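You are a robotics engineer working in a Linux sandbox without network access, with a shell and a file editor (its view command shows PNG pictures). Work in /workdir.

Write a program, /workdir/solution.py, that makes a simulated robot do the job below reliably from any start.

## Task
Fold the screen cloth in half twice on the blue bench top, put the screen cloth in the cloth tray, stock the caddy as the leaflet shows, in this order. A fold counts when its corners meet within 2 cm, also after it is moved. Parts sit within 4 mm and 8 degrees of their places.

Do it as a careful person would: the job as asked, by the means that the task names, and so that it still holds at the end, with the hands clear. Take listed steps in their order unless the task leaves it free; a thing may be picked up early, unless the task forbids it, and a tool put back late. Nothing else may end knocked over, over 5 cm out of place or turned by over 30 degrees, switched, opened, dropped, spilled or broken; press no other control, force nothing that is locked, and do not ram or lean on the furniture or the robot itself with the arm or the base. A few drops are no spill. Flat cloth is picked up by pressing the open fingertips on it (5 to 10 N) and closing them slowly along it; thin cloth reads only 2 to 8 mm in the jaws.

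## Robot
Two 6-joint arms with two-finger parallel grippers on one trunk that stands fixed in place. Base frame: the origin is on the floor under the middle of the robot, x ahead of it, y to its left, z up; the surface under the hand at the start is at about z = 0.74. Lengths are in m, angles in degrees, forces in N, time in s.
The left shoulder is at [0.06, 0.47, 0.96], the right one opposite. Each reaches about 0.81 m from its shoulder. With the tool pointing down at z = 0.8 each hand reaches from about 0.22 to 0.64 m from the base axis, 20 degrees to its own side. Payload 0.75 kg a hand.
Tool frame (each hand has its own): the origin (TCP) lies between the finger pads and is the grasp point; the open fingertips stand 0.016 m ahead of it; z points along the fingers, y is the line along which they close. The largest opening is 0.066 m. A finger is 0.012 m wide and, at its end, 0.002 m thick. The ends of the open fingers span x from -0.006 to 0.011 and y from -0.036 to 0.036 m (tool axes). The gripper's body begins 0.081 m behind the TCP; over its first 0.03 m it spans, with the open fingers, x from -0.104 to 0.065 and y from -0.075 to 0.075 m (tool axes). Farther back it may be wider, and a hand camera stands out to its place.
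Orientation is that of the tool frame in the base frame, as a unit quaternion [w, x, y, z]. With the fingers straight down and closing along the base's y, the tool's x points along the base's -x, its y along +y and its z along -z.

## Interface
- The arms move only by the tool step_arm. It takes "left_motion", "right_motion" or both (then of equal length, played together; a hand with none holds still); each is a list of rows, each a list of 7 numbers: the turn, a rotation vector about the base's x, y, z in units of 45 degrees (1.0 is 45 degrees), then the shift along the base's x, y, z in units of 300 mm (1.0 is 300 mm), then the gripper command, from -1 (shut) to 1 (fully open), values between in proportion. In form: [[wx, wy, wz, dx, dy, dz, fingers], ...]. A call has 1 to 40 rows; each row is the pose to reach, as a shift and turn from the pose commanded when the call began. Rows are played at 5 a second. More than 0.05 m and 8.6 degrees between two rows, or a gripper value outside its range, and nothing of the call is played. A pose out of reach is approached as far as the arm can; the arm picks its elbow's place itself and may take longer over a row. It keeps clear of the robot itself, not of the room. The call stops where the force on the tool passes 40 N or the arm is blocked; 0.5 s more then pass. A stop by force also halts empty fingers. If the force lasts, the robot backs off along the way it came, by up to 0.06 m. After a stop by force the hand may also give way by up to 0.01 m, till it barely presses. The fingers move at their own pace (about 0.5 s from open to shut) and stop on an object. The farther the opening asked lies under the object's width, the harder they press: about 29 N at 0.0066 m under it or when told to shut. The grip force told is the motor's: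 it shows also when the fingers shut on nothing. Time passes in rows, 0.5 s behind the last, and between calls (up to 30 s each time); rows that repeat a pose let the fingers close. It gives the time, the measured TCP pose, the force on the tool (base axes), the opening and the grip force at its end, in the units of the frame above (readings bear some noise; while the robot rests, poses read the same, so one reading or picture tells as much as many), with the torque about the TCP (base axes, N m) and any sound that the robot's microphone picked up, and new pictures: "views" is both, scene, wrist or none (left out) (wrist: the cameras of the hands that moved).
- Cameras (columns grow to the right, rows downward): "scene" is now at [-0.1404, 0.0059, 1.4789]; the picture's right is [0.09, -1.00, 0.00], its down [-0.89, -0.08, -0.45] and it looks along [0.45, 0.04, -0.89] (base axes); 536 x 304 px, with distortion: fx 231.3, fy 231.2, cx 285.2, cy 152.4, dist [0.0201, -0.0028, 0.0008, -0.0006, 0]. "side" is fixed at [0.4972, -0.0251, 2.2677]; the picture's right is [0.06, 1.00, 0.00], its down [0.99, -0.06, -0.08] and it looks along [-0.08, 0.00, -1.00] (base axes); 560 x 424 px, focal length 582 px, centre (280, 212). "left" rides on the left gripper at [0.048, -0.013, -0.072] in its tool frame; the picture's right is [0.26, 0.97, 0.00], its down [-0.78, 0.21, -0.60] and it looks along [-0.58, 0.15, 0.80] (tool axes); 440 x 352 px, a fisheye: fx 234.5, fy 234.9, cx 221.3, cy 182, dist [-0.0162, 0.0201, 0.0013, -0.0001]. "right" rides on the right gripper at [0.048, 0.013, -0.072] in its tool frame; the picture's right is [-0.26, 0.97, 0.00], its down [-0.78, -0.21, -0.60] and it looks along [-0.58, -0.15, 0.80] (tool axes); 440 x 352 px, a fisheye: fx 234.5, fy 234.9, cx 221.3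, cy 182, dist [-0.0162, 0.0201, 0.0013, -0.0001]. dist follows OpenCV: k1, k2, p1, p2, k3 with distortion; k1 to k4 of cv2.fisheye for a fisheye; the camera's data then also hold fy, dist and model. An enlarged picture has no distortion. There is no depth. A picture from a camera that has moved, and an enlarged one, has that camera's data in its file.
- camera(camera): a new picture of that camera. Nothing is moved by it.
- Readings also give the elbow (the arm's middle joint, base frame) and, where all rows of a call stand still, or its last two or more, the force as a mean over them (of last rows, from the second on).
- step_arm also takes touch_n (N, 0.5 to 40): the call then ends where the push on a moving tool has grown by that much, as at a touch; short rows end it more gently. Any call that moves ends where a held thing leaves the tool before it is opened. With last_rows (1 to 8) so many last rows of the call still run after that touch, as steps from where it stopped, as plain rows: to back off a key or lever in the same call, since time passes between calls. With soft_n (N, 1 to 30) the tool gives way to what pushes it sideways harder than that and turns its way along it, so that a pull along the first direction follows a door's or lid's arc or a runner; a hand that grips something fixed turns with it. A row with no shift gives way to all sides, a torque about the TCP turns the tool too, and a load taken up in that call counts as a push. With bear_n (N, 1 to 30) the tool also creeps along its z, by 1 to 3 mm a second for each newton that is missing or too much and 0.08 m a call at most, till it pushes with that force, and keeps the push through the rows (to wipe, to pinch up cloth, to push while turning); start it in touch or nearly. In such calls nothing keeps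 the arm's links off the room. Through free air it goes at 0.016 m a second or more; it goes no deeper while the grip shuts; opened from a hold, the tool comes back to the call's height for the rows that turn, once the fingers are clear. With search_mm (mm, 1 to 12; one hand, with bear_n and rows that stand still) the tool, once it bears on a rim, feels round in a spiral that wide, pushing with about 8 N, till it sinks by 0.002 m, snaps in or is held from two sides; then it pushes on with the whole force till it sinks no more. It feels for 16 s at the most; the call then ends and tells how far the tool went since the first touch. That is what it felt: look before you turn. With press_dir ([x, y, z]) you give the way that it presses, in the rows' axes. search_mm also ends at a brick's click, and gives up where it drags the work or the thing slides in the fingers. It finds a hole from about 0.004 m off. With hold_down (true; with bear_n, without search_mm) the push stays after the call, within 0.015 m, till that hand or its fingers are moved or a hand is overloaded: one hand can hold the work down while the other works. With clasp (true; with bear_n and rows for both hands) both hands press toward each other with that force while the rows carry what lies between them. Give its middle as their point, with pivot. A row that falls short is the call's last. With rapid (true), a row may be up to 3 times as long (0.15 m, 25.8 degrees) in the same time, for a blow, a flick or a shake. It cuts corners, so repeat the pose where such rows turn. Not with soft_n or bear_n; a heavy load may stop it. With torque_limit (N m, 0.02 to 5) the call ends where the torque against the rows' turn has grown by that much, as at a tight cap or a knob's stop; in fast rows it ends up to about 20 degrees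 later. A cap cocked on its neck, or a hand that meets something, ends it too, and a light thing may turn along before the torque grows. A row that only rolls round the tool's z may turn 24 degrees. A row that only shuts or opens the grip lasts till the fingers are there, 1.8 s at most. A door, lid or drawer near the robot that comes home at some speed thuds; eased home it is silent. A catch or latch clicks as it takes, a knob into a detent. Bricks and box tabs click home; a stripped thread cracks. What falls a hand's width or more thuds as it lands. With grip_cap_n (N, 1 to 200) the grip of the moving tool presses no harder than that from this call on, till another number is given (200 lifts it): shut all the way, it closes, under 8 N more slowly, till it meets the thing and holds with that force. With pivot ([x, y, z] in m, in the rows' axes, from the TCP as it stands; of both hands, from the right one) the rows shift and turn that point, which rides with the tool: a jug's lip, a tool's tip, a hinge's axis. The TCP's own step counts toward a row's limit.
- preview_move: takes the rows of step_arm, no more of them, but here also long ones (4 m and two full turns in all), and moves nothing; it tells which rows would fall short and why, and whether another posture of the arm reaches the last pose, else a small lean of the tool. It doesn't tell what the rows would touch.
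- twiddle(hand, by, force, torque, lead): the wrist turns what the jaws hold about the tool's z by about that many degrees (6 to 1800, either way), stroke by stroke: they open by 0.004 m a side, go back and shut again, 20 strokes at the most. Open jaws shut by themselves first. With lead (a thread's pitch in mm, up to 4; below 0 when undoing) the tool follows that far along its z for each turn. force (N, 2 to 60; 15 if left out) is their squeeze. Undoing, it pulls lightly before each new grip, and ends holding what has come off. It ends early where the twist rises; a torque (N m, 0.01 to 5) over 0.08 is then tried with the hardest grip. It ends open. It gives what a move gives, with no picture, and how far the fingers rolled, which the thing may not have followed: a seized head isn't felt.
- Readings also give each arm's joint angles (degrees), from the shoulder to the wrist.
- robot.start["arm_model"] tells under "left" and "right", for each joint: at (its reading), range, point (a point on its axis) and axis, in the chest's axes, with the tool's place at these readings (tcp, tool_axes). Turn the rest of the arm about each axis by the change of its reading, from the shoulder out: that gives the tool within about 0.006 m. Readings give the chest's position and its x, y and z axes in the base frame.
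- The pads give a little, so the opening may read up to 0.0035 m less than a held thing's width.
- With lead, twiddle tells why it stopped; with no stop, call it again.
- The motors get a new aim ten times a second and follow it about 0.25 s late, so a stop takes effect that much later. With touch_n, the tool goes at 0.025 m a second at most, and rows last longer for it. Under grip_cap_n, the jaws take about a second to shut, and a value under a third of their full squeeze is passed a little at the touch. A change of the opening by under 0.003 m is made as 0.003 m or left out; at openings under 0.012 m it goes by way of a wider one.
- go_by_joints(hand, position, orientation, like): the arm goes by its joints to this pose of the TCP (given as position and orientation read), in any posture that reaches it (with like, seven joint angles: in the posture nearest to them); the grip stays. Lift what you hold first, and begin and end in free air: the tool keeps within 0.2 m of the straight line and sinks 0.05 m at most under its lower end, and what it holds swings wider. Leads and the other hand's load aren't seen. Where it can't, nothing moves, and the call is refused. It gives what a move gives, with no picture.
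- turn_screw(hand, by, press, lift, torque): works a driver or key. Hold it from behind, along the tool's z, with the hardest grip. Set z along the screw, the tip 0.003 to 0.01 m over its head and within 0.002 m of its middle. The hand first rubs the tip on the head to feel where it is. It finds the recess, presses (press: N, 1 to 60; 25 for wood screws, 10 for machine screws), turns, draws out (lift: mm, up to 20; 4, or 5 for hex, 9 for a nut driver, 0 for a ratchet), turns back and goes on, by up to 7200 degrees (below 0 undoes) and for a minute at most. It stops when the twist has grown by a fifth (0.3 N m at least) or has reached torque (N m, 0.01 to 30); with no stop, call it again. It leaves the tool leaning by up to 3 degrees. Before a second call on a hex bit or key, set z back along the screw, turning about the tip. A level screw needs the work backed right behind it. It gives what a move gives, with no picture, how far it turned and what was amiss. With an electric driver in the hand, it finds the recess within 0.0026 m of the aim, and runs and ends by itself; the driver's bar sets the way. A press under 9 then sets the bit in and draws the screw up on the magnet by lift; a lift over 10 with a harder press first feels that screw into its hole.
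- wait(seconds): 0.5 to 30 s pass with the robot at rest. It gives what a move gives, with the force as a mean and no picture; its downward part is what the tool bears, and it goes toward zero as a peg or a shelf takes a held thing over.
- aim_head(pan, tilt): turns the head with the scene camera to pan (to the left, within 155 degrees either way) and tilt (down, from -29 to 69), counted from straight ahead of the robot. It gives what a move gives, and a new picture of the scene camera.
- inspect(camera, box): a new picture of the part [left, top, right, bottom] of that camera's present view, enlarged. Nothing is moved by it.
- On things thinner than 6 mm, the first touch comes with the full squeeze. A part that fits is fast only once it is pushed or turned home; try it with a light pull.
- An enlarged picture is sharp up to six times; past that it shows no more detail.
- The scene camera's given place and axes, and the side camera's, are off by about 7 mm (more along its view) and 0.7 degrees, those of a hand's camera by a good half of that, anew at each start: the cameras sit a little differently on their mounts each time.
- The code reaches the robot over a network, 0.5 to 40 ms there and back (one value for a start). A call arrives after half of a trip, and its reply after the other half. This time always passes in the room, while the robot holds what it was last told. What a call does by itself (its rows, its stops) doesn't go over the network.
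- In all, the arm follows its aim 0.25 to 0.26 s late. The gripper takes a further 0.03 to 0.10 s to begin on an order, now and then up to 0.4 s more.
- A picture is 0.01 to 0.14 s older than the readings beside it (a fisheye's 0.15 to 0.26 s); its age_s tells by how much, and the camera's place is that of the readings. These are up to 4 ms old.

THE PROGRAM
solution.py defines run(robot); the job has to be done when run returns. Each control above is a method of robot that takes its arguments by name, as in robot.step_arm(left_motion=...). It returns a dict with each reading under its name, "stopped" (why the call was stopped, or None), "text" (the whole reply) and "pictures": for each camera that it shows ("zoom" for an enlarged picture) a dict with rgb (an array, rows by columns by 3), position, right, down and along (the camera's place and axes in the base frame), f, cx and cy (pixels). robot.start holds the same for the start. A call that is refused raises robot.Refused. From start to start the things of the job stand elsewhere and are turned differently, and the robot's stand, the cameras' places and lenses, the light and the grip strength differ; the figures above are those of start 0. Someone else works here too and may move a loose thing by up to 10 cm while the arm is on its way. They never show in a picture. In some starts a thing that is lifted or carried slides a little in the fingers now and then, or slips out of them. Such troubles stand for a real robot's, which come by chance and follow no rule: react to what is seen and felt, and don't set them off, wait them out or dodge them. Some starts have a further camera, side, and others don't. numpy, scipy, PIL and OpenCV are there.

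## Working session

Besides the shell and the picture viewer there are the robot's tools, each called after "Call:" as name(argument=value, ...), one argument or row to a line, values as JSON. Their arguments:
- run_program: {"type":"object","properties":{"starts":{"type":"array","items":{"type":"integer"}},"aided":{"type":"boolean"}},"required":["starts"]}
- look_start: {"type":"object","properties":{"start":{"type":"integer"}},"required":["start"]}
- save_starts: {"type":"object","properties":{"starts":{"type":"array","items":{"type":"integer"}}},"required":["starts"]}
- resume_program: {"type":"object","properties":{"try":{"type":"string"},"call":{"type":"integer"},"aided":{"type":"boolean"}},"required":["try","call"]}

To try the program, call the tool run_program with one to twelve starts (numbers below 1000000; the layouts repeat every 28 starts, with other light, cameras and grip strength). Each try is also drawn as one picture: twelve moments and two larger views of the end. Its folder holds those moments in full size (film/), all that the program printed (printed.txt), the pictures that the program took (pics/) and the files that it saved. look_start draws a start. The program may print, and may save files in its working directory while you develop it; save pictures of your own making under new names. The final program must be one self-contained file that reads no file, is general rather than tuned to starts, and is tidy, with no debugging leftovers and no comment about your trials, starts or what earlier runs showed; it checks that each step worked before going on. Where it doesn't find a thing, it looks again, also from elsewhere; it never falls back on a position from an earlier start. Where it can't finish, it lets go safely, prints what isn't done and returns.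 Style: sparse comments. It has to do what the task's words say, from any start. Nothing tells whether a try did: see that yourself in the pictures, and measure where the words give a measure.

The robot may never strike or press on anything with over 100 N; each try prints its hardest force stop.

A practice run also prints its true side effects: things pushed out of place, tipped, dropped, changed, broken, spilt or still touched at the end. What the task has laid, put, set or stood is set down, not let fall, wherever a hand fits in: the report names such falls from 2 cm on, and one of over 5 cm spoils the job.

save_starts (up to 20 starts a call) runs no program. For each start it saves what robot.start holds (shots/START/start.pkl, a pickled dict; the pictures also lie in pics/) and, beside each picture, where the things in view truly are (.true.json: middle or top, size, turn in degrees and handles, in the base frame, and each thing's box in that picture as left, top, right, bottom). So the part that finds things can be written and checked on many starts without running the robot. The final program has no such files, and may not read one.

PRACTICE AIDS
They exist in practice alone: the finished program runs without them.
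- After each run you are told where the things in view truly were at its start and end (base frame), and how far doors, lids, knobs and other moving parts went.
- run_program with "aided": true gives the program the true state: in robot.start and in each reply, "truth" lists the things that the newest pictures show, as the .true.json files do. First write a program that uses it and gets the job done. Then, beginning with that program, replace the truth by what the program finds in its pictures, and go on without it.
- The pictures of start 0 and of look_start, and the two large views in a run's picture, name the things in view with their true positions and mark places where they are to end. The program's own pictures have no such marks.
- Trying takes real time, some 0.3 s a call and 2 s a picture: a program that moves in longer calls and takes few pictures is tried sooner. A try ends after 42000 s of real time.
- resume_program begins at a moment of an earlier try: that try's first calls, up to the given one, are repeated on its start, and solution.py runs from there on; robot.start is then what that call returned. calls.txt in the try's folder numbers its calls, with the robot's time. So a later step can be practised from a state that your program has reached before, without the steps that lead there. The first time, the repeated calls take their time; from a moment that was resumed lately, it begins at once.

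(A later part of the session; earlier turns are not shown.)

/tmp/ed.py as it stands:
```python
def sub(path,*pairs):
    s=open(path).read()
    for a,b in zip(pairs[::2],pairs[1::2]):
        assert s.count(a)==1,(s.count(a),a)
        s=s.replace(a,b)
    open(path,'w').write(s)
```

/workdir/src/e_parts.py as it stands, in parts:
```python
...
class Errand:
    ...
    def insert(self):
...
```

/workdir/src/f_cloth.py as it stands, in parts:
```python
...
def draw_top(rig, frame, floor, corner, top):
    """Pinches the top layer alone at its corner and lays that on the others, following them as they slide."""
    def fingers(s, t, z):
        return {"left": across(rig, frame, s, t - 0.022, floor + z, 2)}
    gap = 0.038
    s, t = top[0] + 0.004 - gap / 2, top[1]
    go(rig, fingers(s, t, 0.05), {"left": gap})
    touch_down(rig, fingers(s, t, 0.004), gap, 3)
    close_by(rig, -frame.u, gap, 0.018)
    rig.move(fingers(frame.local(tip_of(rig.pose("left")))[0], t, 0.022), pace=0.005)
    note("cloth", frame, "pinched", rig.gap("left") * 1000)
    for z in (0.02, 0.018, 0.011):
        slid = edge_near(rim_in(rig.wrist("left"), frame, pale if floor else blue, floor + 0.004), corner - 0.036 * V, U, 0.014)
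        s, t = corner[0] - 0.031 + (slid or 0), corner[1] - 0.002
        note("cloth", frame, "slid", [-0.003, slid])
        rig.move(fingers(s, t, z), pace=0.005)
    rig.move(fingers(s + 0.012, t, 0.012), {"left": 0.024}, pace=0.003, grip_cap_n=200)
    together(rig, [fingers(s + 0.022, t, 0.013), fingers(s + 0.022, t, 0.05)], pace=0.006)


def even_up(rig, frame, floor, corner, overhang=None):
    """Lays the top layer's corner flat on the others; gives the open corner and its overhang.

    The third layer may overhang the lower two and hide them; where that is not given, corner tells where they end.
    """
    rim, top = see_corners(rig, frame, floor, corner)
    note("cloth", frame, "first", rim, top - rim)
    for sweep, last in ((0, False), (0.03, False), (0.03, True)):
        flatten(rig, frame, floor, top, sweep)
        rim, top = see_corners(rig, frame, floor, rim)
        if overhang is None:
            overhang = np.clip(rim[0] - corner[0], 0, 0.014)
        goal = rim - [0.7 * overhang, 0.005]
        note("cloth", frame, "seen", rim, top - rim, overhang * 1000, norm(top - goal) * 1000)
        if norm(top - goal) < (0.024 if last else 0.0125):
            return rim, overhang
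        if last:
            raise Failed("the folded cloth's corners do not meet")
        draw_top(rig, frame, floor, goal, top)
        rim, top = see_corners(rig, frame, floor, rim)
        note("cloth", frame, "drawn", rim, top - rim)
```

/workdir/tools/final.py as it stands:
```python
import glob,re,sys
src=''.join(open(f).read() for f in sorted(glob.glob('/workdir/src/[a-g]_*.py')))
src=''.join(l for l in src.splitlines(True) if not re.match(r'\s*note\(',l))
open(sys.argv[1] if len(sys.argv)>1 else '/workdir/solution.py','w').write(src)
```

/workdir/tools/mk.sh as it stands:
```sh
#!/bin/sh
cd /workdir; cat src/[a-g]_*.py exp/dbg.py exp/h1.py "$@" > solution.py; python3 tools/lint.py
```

```bash
cd /workdir && cat tools/cor.py; for f in $(grep -l "^C drawn" runs/2[1-9]*/log.txt); do echo $f; grep -E "^C (seen|drawn)" $f | cut -c1-110 | grep -B1 -A1 "drawn" | grep -v "^--"; done
```

```text
"""corrector table"""
import sys,re,glob,numpy as np
P=lambda l:np.array([[int(x) for x in p.split()] for p in re.findall(r'\(([^)]*)\)',l)])
B=lambda l:[np.array([float(x) for x in p.split()]) for p in re.findall(r'\[([^]]*)\]',l)]
for r in sys.argv[1:]:
  for d in sorted(glob.glob(f'/workdir/runs/{r}_*')):
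    L=[l for l in open(d+'/log.txt') if l.startswith('C ')]
    for i,l in enumerate(L):
        if l.startswith('C pinched'):
            s=[x for x in L[:i] if x.startswith('C seen')][-1]; k=[x for x in L[i:i+4] if x.startswith('C slid')][-1]; dr=[x for x in L[i:] if x.startswith('C drawn')]; e=[x for x in L[i:] if x.startswith('C seen')]
            if not e: continue
            rim=B(s)[0]; oh=float(s.split()[-2]); g=rim[0]-0.7*oh; b,n=B(k)[0][[0,-1]]; c3=P(k)[3]
            f=lambda l:'%s %s %s'%(tuple(P(l)[1].tolist()),tuple(P(l)[2].tolist()),re.search(r'max (\d+)',l)[1])
            print(r,d[-3:],'T' if c3[2] else 'B',f(s),'g',l.split()[-1],'c1',P(k)[1][0],'slid',(c3-P(s)[3])[:2],'rel %.0f abs %.0f'%(g+n-b-c3[0],g+n-c3[0]),'->',tuple(P(dr[0])[2].tolist()),'->',f(e[0]))
runs/219_start452/log.txt
C seen #168 (3 8 1) (6 9 11) (-10 10 15) max 21 top 25 c3 (72 66 4) [78.8 76.3] [-15.  -2.] 2.6 13.3
C drawn #191 (2 8 1) (5 10 9) (-4 10 14) max 18 top 26 c3 (55 72 4) [63.8 81.5] [-11.   -2.5]
C seen #202 (2 8 1) (5 10 7) (-3 12 8) max 15 top 26 c3 (56 71 4) [64.8 83. ] [-8.5 -1. ] 2.6 7.0
runs/220_start337/log.txt
C seen #155 (3 7 2) (-0 5 18) (-12 8 13) max 19 top 25 c3 (80 64 4) [84.5 72.8] [-14.8  -0.5] 0.2 14.9
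C drawn #178 (2 8 1) (6 9 15) (-1 9 10) max 18 top 26 c3 (64 68 4) [74.8 77.5] [-8.8 -2. ]
C seen #190 (2 7 1) (7 9 11) (-6 11 6) max 16 top 26 c3 (65 68 4) [75.5 79.3] [-10.   -1.3] 0.2 10.0
runs/220_start358/log.txt
C seen #171 (3 9 1) (4 10 13) (-10 7 14) max 19 top 24 c3 (74 64 4) [79.5 76.8] [-15.3  -3.3] 3.0 13.2
C drawn #195 (6 8 1) (8 9 12) (-14 10 7) max 23 top 25 c3 (58 63 4) [65.8 78.8] [ 1.  -3.3]
C seen #208 (6 7 0) (8 9 11) (-11 11 11) max 21 top 25 c3 (58 63 4) [65.8 78.5] [-17.   -3.3] 3.0 14.9
C drawn #232 (3 10 1) (7 11 9) (-4 11 7) max 16 top 28 c3 (41 71 4) [49.5 84.3] [-8.5 -1. ]
C seen #244 (3 10 1) (9 11 6) (4 12 6) max 15 top 28 c3 (41 71 4) [50.  86.5] [-3.  -1.5] 3.0 1.7
runs/220_start452/log.txt
C seen #168 (3 5 2) (6 2 11) (-9 6 15) max 18 top 25 c3 (73 67 4) [79.5 73.8] [-15.   -1.8] 2.4 13.4
C drawn #191 (3 4 1) (5 2 11) (-7 3 15) max 17 top 26 c3 (57 70 4) [62.5 76.3] [-10.3  -4.8]
C seen #202 (3 4 2) (6 2 10) (-8 8 5) max 16 top 25 c3 (57 70 4) [63.8 78.5] [-9.8 -2.3] 2.4 8.1
runs/220_start459/log.txt
C seen #177 (-4 16 -1) (-1 20 9) (-19 25 4) max 32 top 25 c3 (74 56 5) [80.3 83.3] [-22.5  -1. ] 4.5 19.5
C drawn #200 (-4 16 -1) (-2 21 8) (-18 20 0) max 27 top 26 c3 (54 61 5) [62.  83.5] [-15.8  -1. ]
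C seen #211 (-4 15 -1) (-1 21 6) (-18 20 0) max 27 top 26 c3 (54 61 5) [60.5 84.3] [-13.  -2.] 4.5 9.9
runs/220_start463/log.txt
C seen #156 (-13 25 0) (-17 30 15) (-30 33 10) max 46 top 26 c3 (63 50 4) [64.5 81.5] [-27.8  -0.3] 8.3 22.1
C drawn #179 (-14 21 0) (-15 30 11) (-23 30 8) max 39 top 30 c3 (41 58 4) [47.8 86.5] [-24.3   1.3]
C seen #190 (-15 21 0) (-13 31 6) (-24 31 7) max 40 top 30 c3 (42 58 4) [37.8 88.5] [-14.5  -0.8] 8.3 9.0
runs/220_start464/log.txt
C seen #175 (2 7 2) (6 5 8) (-10 7 15) max 19 top 24 c3 (67 67 4) [73.5 75.3] [-15.5  -2.3] 2.4 13.8
C drawn #198 (3 5 2) (6 4 7) (-11 0 28) max 30 top 33 c3 (56 71 4) [63.3 77.8] [-21.3  -5.5]
C seen #209 (3 5 2) (6 4 6) (-5 6 15) max 17 top 24 c3 (56 71 4) [62.3 78.5] [-9.  -3.5] 2.4 7.3
runs/220_start465/log.txt
C seen #154 (1 8 1) (2 7 13) (-11 5 16) max 20 top 24 c3 (70 63 4) [73. 75.] [-13.8  -6.5] 1.7 13.1
C drawn #177 (1 7 1) (2 8 12) (-8 4 15) max 17 top 28 c3 (47 71 4) [52.8 81. ] [-0.8 -0.3]
C seen #188 (1 7 1) (4 8 9) (-11 6 12) max 17 top 28 c3 (47 71 4) [54.5 81.3] [-13.8  -1.8] 1.7 12.7
C drawn #211 (2 8 1) (4 9 11) (-7 6 15) max 18 top 31 c3 (35 72 4) [40.3 81.8] [-11.3  -9.8]
C seen #221 (2 7 1) (5 9 8) (4 1 10) max 13 top 32 c3 (35 72 4) [40.5 81.8] [-8.5 -9.8] 1.7 10.0
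runs/226_start358/log.txt
C seen #167 (1 10 1) (5 7 5) (-10 8 15) max 20 top 26 c3 (73 62 4) [78.8 74.8] [-15.   -2.3] 3.9 12.6
C drawn #191 (3 9 0) (7 5 4) (-11 15 16) max 25 top 23 c3 (67 61 4) [74.8 77.3] [-18.  -1.]
C seen #202 (3 9 0) (7 5 4) (-10 15 15) max 23 top 23 c3 (67 61 4) [74.5 76.8] [-16.3  -0.8] 3.9 14.2
C drawn #226 (2 11 0) (3 8 1) (-2 16 15) max 22 top 23 c3 (58 64 4) [63.  79.8] [-6.5 -0.5]
C seen #238 (1 11 0) (4 8 1) (-2 17 4) max 18 top 23 c3 (59 64 4) [64. 83.] [-4.5  0.3] 3.9 5.5
runs/226_start460/log.txt
C seen #147 (3 5 2) (5 2 11) (-9 3 15) max 18 top 26 c3 (76 66 4) [80.8 73.5] [-13.5  -2.8] 2.4 12.0
C drawn #170 (3 4 2) (6 2 10) (-6 3 12) max 14 top 25 c3 (60 69 4) [66.3 76. ] [-9.3 -5. ]
C seen #181 (3 4 2) (5 2 9) (-10 6 8) max 16 top 25 c3 (61 68 4) [66.5 74.8] [-10.  -2.] 2.4 8.8
runs/226_start463/log.txt
C seen #132 (-9 26 -1) (-9 15 17) (-18 10 14) max 27 top 22 c3 (144 65 1) [135.7  91.8] [ -9. -16.] 0.0 14.2
C drawn #155 (-7 26 -1) (-8 16 16) (-24 20 6) max 32 top 19 c3 (142 65 1) [134.7  91.3] [-24.8  -3.5]
C seen #165 (-7 26 -1) (-8 16 17) (-18 19 10) max 28 top 19 c3 (142 65 1) [134.4  91.3] [-1.7 -6.8] 0.0 2.5
C seen #208 (-20 27 -1) (-24 21 14) (-37 26 4) max 45 top 24 c3 (80 68 5) [82.5 96. ] [-35.3  -2.3] 0.0 35.4
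C drawn #231 (-20 23 -1) (-22 20 10) (-16 22 12) max 31 top 28 c3 (63 77 5) [ 70.  100.3] [-21.8  -5. ]
C seen #242 (-20 24 0) (-19 22 6) (-17 24 8) max 31 top 28 c3 (63 76 4) [ 69.  100.5] [-21.3  -2.3] 0.0 21.4
C drawn #264 (-20 16 8) (-10 16 4) (-10 15 6) max 27 top 27 c3 (70 83 4) [73.5 98.5] [-11.8  -1.3]
C seen #275 (-19 20 3) (-9 20 2) (-13 21 4) max 28 top 27 c3 (70 82 4) [ 73.  102.3] [-9.5 -1.8] 0.0 10.0
runs/238_start459/log.txt
C seen #153 (1 7 2) (4 3 12) (-12 7 14) max 20 top 24 c3 (74 61 4) [77.8 71.8] [-15.3  -2.8] 2.0 14.1
C drawn #175 (2 7 2) (4 3 12) (-15 4 6) max 20 top 25 c3 (57 63 4) [61.  73.5] [ 1.  -3.5]
C seen #185 (2 7 1) (4 4 12) (-12 6 11) max 17 top 25 c3 (57 62 4) [61. 73.] [-15.3  -5.3] 2.0 13.9
C drawn #208 (-11 9 4) (0 4 5) (-7 6 13) max 16 top 31 c3 (60 61 4) [60.8 72.3] [-11.5  -9.8]
C seen #217 (-10 8 2) (1 3 4) (-1 -3 11) max 17 top 25 c3 (61 62 4) [62.8 73.5] [-10.  -11.3] 2.0 10.7
runs/238_start466/log.txt
C seen #170 (1 9 1) (1 11 11) (-13 12 15) max 23 top 26 c3 (76 57 4) [78.3 70.5] [-15.5  -1.5] 1.7 14.8
C drawn #192 (1 9 1) (2 11 10) (-9 8 13) max 18 top 25 c3 (63 59 4) [66.  72.3] [-11.   -5.3]
C seen #201 (1 9 1) (3 11 10) (-10 12 10) max 19 top 25 c3 (63 59 4) [65.8 72.5] [-10.  -2.] 1.7 9.3
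runs/238_start467/log.txt
C seen #152 (2 6 1) (5 7 10) (-10 11 14) max 20 top 25 c3 (73 65 4) [77.5 74.8] [-14.5   0. ] 3.9 12.8
C drawn #174 (-3 4 0) (-4 0 4) (-11 0 19) max 22 top 27 c3 (75 74 4) [78.3 79.3] [-15.3  -7.8]
C seen #185 (-1 4 1) (3 -0 8) (-9 2 8) max 12 top 25 c3 (75 74 4) [78.3 79. ] [-10.8  -3.8] 3.9 8.1
runs/241_start474/log.txt
C seen #132 (5 6 2) (1 5 3) (-13 1 8) max 20 top 28 c3 (150 55 0) [153.3  62.1] [-15.5  -6. ] 0.0 15.5
C drawn #155 (7 5 1) (7 11 2) (-0 10 23) max 25 top 26 c3 (150 54 0) [154.8  65.1] [-5.  -9.8]
C seen #164 (7 5 1) (9 11 3) (-1 14 9) max 17 top 25 c3 (150 54 0) [156.3  66.6] [-3.5 -1.3] 0.0 5.1
C seen #206 (6 4 2) (4 16 2) (-12 21 7) max 25 top 22 c3 (87 45 4) [91.5 67.5] [-15.   -1.3] 0.0 15.5
C drawn #228 (4 6 1) (2 19 0) (-7 18 11) max 22 top 25 c3 (81 48 4) [84.8 70.5] [-9.5 -3.5]
C seen #238 (5 5 1) (4 20 0) (-5 20 3) max 21 top 22 c3 (81 48 4) [84.5 71.5] [-5.5 -1.5] 0.0 6.5
runs/241_start476/log.txt
C seen #164 (-1 10 1) (8 3 3) (-9 6 10) max 19 top 28 c3 (70 63 4) [78.8 75.5] [-16.5  -4.3] 5.4 12.7
C drawn #187 (0 9 1) (-10 3 3) (-19 16 37) max 45 top 46 c3 (81 57 4) [81.8 69.8] [2.5 0.5]
C seen #198 (0 8 0) (-10 3 3) (-20 15 37) max 45 top 46 c3 (81 57 4) [82.3 68.8] [2.5 1.3] 5.4 8.9
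runs/245_start476/log.txt
C seen #13 (-1 10 1) (8 4 3) (-9 7 10) max 19 top 28 c3 (70 63 4) [79. 76.] [-16.5  -4.3] 5.4 12.7
C drawn #35 (0 9 0) (-15 9 3) (-14 9 45) max 48 top 51 c3 (84 55 4) [84.8 68.5] [-23. -10.]
C seen #44 (1 9 0) (-17 10 3) (4 13 29) max 34 top 41 c3 (90 54 4) [91.8 69.3] [ 0.  -3.5] 5.4 4.1
runs/246_start466/log.txt
C seen #14 (1 9 1) (1 10 11) (-13 12 15) max 23 top 26 c3 (76 57 4) [78.  70.5] [-15.5  -1. ] 1.7 14.9
C drawn #35 (1 9 1) (2 9 12) (-17 11 9) max 22 top 28 c3 (59 59 4) [62.5 72.3] [-18.5  -3.5]
C seen #44 (1 8 1) (1 10 12) (-10 13 9) max 19 top 26 c3 (64 60 4) [65.8 73.5] [-11.8  -1.3] 1.7 11.2
runs/247_start358/log.txt
C seen #14 (1 10 1) (5 8 5) (-10 9 15) max 20 top 26 c3 (73 61 4) [78.8 74.3] [-15.   -2.3] 3.9 12.6
C drawn #36 (2 9 1) (6 6 5) (-10 8 9) max 17 top 25 c3 (61 63 4) [68.5 75.8] [-15.   -4.8]
C seen #46 (2 9 0) (6 6 5) (-11 8 4) max 17 top 25 c3 (62 63 4) [68.8 75.5] [-14.8  -3.8] 3.9 12.1
runs/248_start459/log.txt
C seen #13 (1 7 2) (4 4 12) (-12 7 14) max 20 top 24 c3 (74 61 4) [77.5 72. ] [-15.3  -2.8] 2.0 14.1
C drawn #35 (4 6 1) (5 3 12) (-9 11 11) max 18 top 32 c3 (62 57 4) [67.3 74.5] [-13.   -5.5]
C seen #44 (3 6 1) (6 3 9) (-2 13 10) max 17 top 26 c3 (79 62 4) [84.3 81. ] [-7.3 -4.3] 2.0 5.9
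```

```bash
cd /workdir && cat exp/e79.py; cat tools/ed.py; cat tools/pat.py; python3 tools/pat.py 252; python3 tools/pat.py 251
```

```text
FROM={476:'241',474:'241',358:'226',460:'226'}.get(START,'238')
def run(robot):
    overhang=restore(robot,'packet')[-1]
    rig,bench,frame=restore(robot,'tray')
    try: even_up(rig, frame, TRAY_FLOOR, np.array([0.074, 0.068]), 0.6 * overhang)
    except Failed as e: note("FAILED",e)
def sub(path,*pairs):
    s=open(path).read()
    for a,b in zip(pairs[::2],pairs[1::2]):
        assert s.count(a)==1,(s.count(a),a)
        s=s.replace(a,b)
    open(path,'w').write(s)
"""from clean runs: looks (L=see_corners), corrections (D), transfer (T)"""
import sys,glob,re
for r in sys.argv[1:]:
  for d in sorted(glob.glob(f'/workdir/runs/{r}_*')):
    s=''.join(l.split()[3][0] for l in open(d+'/calls.txt'))
    out=[]
    for m in re.finditer(r'(?<=s)ci(?=s)|(?<=sss)cscsc(?=ssssci)|(?<=s)ici(?=s)',s):
        if m.start()<60: continue
        out.append({'ci':'L','cscsc':'D','ici':'T'}[m[0]]+str(m.end()))
    print(d[-3:],' '.join(out))
497 L67 L130 L139 T143 T161 L164 L172
498 L115 L125 D135 L141 L148 D159 L165 L176 T180 T197 L200 L210 D221 L227 L234
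499 L109 L117 T121 T138 L141 L150
500 L87 L95 T99 T116 L119 L128
501 
502 L91 L99 D109 L115 L122 T126 T144 L147 L155 D165 L171 L179
503 L97 L106 T110 T127 L130 L139
504 L111 L119 D130 L136 L143 T147 T164 L167 L176 D187 L193 L200
505 L93 L101 T105 T122 L125 L133 D144 L150 L158
506 L96 L104 T108 T125 L128 L135
507 L98 L107 T111 T128 L131 L140 D151 L157 L167 D178 L184 L192 L195
508 L123 L133 T137 T154 L157 L165
485 L96 L104 T108 T125 L128 L136
486 L106 L113 T117 T134 L137 L145
487 L93 L101 T105 T122 L125 L133
488 L91 L100 T104 T122 L125 L134 D144 L150 L158
489 L97 L104 T108 T125 L128 L137
490 L122 L131 T135 T152 L155 L164 D175 L181 L193
491 L89 L96 T100 T117 L120 L127
492 L95 L104 T108 T127 L130 L138
493 L93 L103 T107 T124 L127 L135
494 L108 L117 T121 T138 L141 L150
495 L128 L136 T140 T157 L160 L169
496 L96 L104 T108 T125 L128 L137
```

```bash
cd /workdir && cp src/f_cloth.py old/f_cloth_251.py && python3 - <<'EOF'
import sys; sys.path.insert(0,'tools')
from ed import sub
sub('src/f_cloth.py',"(slid or 0), corner[1] - 0.002","(slid or 0), corner[1] - 0.007",
"(0.024 if last else 0.0125)","(0.024 if last else 0.0125 if floor else 0.016)")
EOF
tools/mk.sh exp/e79.py
```

```text
(no output)
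```

Call:
resume_program(
  try="238_start466",
  call=157,
  aided=true,
)

```text
start 466: the program ran to its end; ended at 300 s after 48 calls; force stops 0; side effects: none; picture: runs/269_start466/film.png
truly, at the start (base frame, m): screen cloth middle [0.49, 0.107, 0.741], its own corners [[0.336, 0.251, 0.741], [0.345, -0.047, 0.741], [0.644, -0.032, 0.742], [0.632, 0.256, 0.741]], 100% lying open; blue bench top top [0.585, 0.075, 0.74], turned -90.0 degrees; cloth tray inside top [0.435, 0.41, 0.744], turned -90.0 degrees; cleaning caddy middle [0.569, -0.259, 0.754], turned -99.0 degrees; solvent bottle middle [0.334, -0.463, 0.793], turned -127.0 degrees; screen spray middle [0.4, -0.434, 0.794], turned -120.0 degrees; finger cot tube middle [0.354, -0.286, 0.775], turned -148.0 degrees; air blower middle [0.296, -0.357, 0.794], turned 49.0 degrees; swab tube middle [0.342, -0.114, 0.783], turned -29.0 degrees; lens brush middle [0.455, -0.205, 0.78], turned 36.0 degrees; inspection torch middle [0.454, -0.121, 0.782], turned -91.0 degrees; sticker tub middle [0.39, -0.174, 0.769], turned -39.0 degrees; leaflet middle [0.784, -0.171, 0.873], turned -87.0 degrees
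truly, at the end (base frame, m): screen cloth middle [0.435, 0.431, 0.748], its own corners [[0.505, 0.362, 0.746], [0.507, 0.36, 0.753], [0.509, 0.367, 0.754], [0.496, 0.364, 0.745]], 27% lying open; blue bench top top [0.585, 0.075, 0.74], turned -90.0 degrees; cloth tray inside top [0.435, 0.41, 0.744], turned -90.0 degrees; cleaning caddy middle [0.569, -0.259, 0.754], turned -99.0 degrees; solvent bottle middle [0.334, -0.463, 0.793], turned -127.0 degrees; screen spray middle [0.4, -0.434, 0.794], turned -120.0 degrees; finger cot tube middle [0.354, -0.286, 0.775], turned -148.0 degrees; air blower middle [0.296, -0.357, 0.794], turned 49.0 degrees; swab tube middle [0.342, -0.114, 0.783], turned -29.0 degrees; lens brush middle [0.455, -0.205, 0.78], turned 36.0 degrees; inspection torch middle [0.304, -0.194, 0.782], turned -83.0 degrees; sticker tub middle [0.39, -0.174, 0.769], turned -39.0 degrees; cloth tray middle [0.435, 0.41, 0.752], turned -90.0 degrees; pack of surface wipes middle [0.855, 0.275, 0.766], turned -93.0 degrees; box of nitrile gloves middle [0.845, 0.545, 0.773], turned -88.0 degrees; red lead middle [0.392, -0.865, 0.742]
```

Call:
resume_program(
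  try="238_start459",
  call=140,
  aided=true,
)

```text
start 459: the program ran to its end; ended at 305 s after 79 calls; force stops 0; side effects: none; picture: runs/270_start459/film.png
truly, at the start (base frame, m): screen cloth middle [0.395, 0.195, 0.741], its own corners [[0.235, 0.333, 0.741], [0.256, 0.036, 0.741], [0.554, 0.062, 0.742], [0.531, 0.35, 0.741]], 100% lying open; blue bench top top [0.535, 0.175, 0.74], turned -90.0 degrees; cloth tray inside top [0.385, 0.51, 0.744], turned -90.0 degrees; cleaning caddy middle [0.422, -0.049, 0.754], turned -177.0 degrees; solvent bottle middle [0.464, -0.297, 0.793], turned -41.0 degrees; screen spray middle [0.249, -0.109, 0.794], turned -102.0 degrees; finger cot tube middle [0.285, -0.393, 0.775], turned -169.0 degrees; air blower middle [0.25, -0.183, 0.794], turned -151.0 degrees; swab tube middle [0.261, -0.28, 0.783], turned -174.0 degrees; lens brush middle [0.224, -0.006, 0.78], turned 94.0 degrees; inspection torch middle [0.389, -0.315, 0.782], turned -103.0 degrees; sticker tub middle [0.361, -0.199, 0.769], turned 160.0 degrees; cloth tray middle [0.385, 0.51, 0.752], turned -90.0 degrees
truly, at the end (base frame, m): screen cloth middle [0.402, 0.518, 0.748], its own corners [[0.458, 0.442, 0.746], [0.442, 0.439, 0.749], [0.461, 0.442, 0.753], [0.451, 0.445, 0.745]], 26% lying open; blue bench top top [0.535, 0.175, 0.74], turned -90.0 degrees; cloth tray inside top [0.385, 0.51, 0.744], turned -90.0 degrees; cleaning caddy middle [0.422, -0.049, 0.754], turned -177.0 degrees; solvent bottle middle [0.464, -0.297, 0.793], turned -41.0 degrees; screen spray middle [0.249, -0.109, 0.794], turned -102.0 degrees; finger cot tube middle [0.285, -0.393, 0.775], turned -169.0 degrees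; air blower middle [0.25, -0.183, 0.794], turned -151.0 degrees; swab tube middle [0.261, -0.28, 0.783], turned -174.0 degrees; lens brush middle [0.224, -0.006, 0.78], turned 94.0 degrees; inspection torch middle [0.389, -0.315, 0.782], turned -103.0 degrees; sticker tub middle [0.361, -0.199, 0.769], turned 160.0 degrees; cloth tray middle [0.385, 0.51, 0.752], turned -90.0 degrees; pack of surface wipes middle [0.805, 0.375, 0.766], turned -93.0 degrees; red lead middle [0.342, -0.765, 0.742]; box of nitrile gloves middle [0.795, 0.645, 0.773], turned -88.0 degrees
```

Call:
resume_program(
  try="226_start358",
  call=152,
  aided=true,
)

```text
start 358: the program ran to its end; ended at 260 s after 15 calls; force stops 0; side effects: none; picture: runs/271_start358/film.png
truly, at the start (base frame, m): screen cloth middle [0.412, 0.011, 0.741], its own corners [[0.261, 0.159, 0.741], [0.263, -0.139, 0.741], [0.562, -0.132, 0.742], [0.558, 0.157, 0.741]], 99% lying open; blue bench top top [0.585, -0.025, 0.74], turned -90.0 degrees; cloth tray inside top [0.435, 0.31, 0.744], turned -90.0 degrees; cleaning caddy middle [0.577, -0.285, 0.754], turned -97.0 degrees; solvent bottle middle [0.511, -0.472, 0.793], turned 170.0 degrees; screen spray middle [0.366, -0.189, 0.794], turned -3.0 degrees; finger cot tube middle [0.316, -0.332, 0.775], turned 171.0 degrees; air blower middle [0.382, -0.336, 0.794], turned 148.0 degrees; swab tube middle [0.463, -0.348, 0.783], turned 85.0 degrees; lens brush middle [0.313, -0.475, 0.78], turned 7.0 degrees; inspection torch middle [0.297, -0.263, 0.782], turned -175.0 degrees; sticker tub middle [0.367, -0.267, 0.769], turned 161.0 degrees; cloth tray middle [0.435, 0.31, 0.752], turned -90.0 degrees
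truly, at the end (base frame, m): screen cloth middle [0.432, 0.318, 0.748], its own corners [[0.505, 0.249, 0.746], [0.503, 0.245, 0.751], [0.504, 0.26, 0.76], [0.495, 0.25, 0.745]], 26% lying open; blue bench top top [0.585, -0.025, 0.74], turned -90.0 degrees; cloth tray inside top [0.435, 0.31, 0.744], turned -90.0 degrees; cleaning caddy middle [0.577, -0.285, 0.754], turned -97.0 degrees; solvent bottle middle [0.511, -0.472, 0.793], turned 170.0 degrees; screen spray middle [0.406, -0.424, 0.794], turned -38.0 degrees; finger cot tube middle [0.316, -0.332, 0.775], turned 171.0 degrees; air blower middle [0.382, -0.336, 0.794], turned 148.0 degrees; swab tube middle [0.463, -0.348, 0.783], turned 85.0 degrees; lens brush middle [0.313, -0.475, 0.78], turned 7.0 degrees; inspection torch middle [0.297, -0.263, 0.782], turned -175.0 degrees; sticker tub middle [0.367, -0.267, 0.769], turned 161.0 degrees; cloth tray middle [0.435, 0.31, 0.752], turned -90.0 degrees; pack of surface wipes middle [0.855, 0.175, 0.766], turned -93.0 degrees; box of nitrile gloves middle [0.845, 0.445, 0.773], turned -88.0 degrees
```

Call:
resume_program(
  try="241_start476",
  call=150,
  aided=true,
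)

```text
start 476: the program ran to its end; ended at 296 s after 48 calls; force stops 0; side effects: none; picture: runs/272_start476/film.png
truly, at the start (base frame, m): screen cloth middle [0.464, 0.05, 0.741], its own corners [[0.311, 0.196, 0.741], [0.317, -0.102, 0.741], [0.616, -0.091, 0.742], [0.608, 0.198, 0.741]], 100% lying open; blue bench top top [0.585, 0.025, 0.74], turned -90.0 degrees; cloth tray inside top [0.435, 0.36, 0.744], turned -90.0 degrees; cleaning caddy middle [0.556, -0.33, 0.754], turned -74.0 degrees; solvent bottle middle [0.334, -0.441, 0.793], turned -14.0 degrees; screen spray middle [0.368, -0.203, 0.794], turned -9.0 degrees; finger cot tube middle [0.37, -0.274, 0.775], turned 73.0 degrees; air blower middle [0.42, -0.138, 0.794], turned -169.0 degrees; swab tube middle [0.404, -0.399, 0.783], turned 125.0 degrees; lens brush middle [0.353, -0.151, 0.78], turned 36.0 degrees; inspection torch middle [0.257, -0.43, 0.782], turned -157.0 degrees; sticker tub middle [0.292, -0.259, 0.769], turned 70.0 degrees; cloth tray middle [0.435, 0.36, 0.752], turned -90.0 degrees; leaflet middle [0.813, -0.264, 0.873], turned -88.0 degrees
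truly, at the end (base frame, m): screen cloth middle [0.432, 0.366, 0.749], its own corners [[0.506, 0.304, 0.745], [0.486, 0.3, 0.748], [0.501, 0.301, 0.765], [0.497, 0.304, 0.745]], 25% lying open; blue bench top top [0.585, 0.025, 0.74], turned -90.0 degrees; cloth tray inside top [0.435, 0.36, 0.744], turned -90.0 degrees; cleaning caddy middle [0.556, -0.33, 0.754], turned -74.0 degrees; solvent bottle middle [0.334, -0.441, 0.793], turned -14.0 degrees; screen spray middle [0.368, -0.203, 0.794], turned -9.0 degrees; finger cot tube middle [0.37, -0.274, 0.775], turned 73.0 degrees; air blower middle [0.319, -0.348, 0.794], turned 174.0 degrees; swab tube middle [0.404, -0.399, 0.783], turned 125.0 degrees; lens brush middle [0.353, -0.151, 0.78], turned 36.0 degrees; inspection torch middle [0.257, -0.43, 0.782], turned -157.0 degrees; sticker tub middle [0.292, -0.259, 0.769], turned 70.0 degrees; cloth tray middle [0.435, 0.36, 0.752], turned -90.0 degrees; pack of surface wipes middle [0.855, 0.225, 0.766], turned -93.0 degrees; box of nitrile gloves middle [0.845, 0.495, 0.773], turned -88.0 degrees; red lead middle [0.392, -0.915, 0.742]
```

```bash
cd /workdir; for f in runs/2{69,70,71,72}_*/log.txt; do echo $f; grep -E "^C (seen|drawn|pinched)|FAIL" $f | cut -c1-110; done
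```

```text
runs/269_start466/log.txt
C seen #14 (1 9 1) (1 10 11) (-12 12 15) max 23 top 26 c3 (76 57 4) [78.3 70.5] [-15.3  -1.8] 1.7 14.5
C pinched #21 (2 8 1) (2 10 12) (-18 10 23) max 31 top 39 c3 (58 60 4) 2.2
C drawn #36 (3 9 1) (4 10 10) (-4 12 15) max 20 top 26 c3 (58 60 4) [62.5 75. ] [-9. -3.]
C seen #47 (2 9 1) (4 11 8) (-3 13 9) max 16 top 26 c3 (59 61 4) [62.8 76.5] [-5.8 -1.5] 1.7 5.8
runs/270_start459/log.txt
C seen #13 (1 7 2) (4 3 12) (-12 7 14) max 20 top 24 c3 (74 61 4) [77.8 72. ] [-15.5  -3. ] 2.0 14.3
C pinched #20 (3 7 1) (4 4 12) (-24 8 22) max 34 top 39 c3 (59 61 4) 2.3
C drawn #35 (3 6 1) (5 3 12) (-12 4 7) max 18 top 26 c3 (59 62 4) [63.8 74.5] [ 2.5 -1.3]
C seen #44 (3 6 1) (5 3 11) (-8 0 9) max 15 top 26 c3 (59 62 4) [63.5 74.5] [-15.8  -9.3] 2.0 15.0
C pinched #51 (2 7 2) (-13 -4 9) (-26 0 25) max 37 top 45 c3 (51 64 4) 3.5
C drawn #66 (3 7 2) (3 -7 3) (-1 3 7) max 14 top 27 c3 (55 64 4) [58.8 74.8] [-5.5 -5.5]
C seen #78 (3 7 1) (6 -9 4) (3 10 8) max 20 top 27 c3 (78 66 4) [83.8 81.8] [-3. -4.] 2.0 1.9
runs/271_start358/log.txt
C seen #14 (1 10 1) (5 8 6) (-10 9 15) max 20 top 26 c3 (73 61 4) [78.8 74.3] [-14.8  -2.8] 3.9 12.2
runs/272_start476/log.txt
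C seen #14 (-1 10 1) (8 4 3) (-9 6 10) max 18 top 28 c3 (70 63 4) [79.  75.8] [-16.5  -3.5] 5.4 12.8
C pinched #21 (0 8 0) (-18 1 7) (-30 8 46) max 55 top 54 c3 (69 64 4) 3.1
C drawn #36 (0 9 1) (2 -10 3) (0 6 25) max 27 top 39 c3 (70 63 4) [71.5 75.3] [2.5 1.5]
C seen #47 (0 9 0) (4 -11 3) (3 4 20) max 23 top 38 c3 (70 63 4) [71.3 75. ] [ 0.8 -8. ] 5.4 5.4
```

```bash
cd /workdir && python3 - <<'EOF'
import sys; sys.path.insert(0,'tools')
from ed import sub
sub('src/f_cloth.py',"(slid or 0), corner[1] - 0.007","(slid or 0), corner[1] - 0.002")
EOF
python3 tools/final.py && python3 tools/lint.py; diff solution.py sol_251.py; cp solution.py sol_273.py
```

```text
1763c1763
<         if norm(top - goal) < (0.024 if last else 0.0125 if floor else 0.016):
---
>         if norm(top - goal) < (0.024 if last else 0.0125):
```

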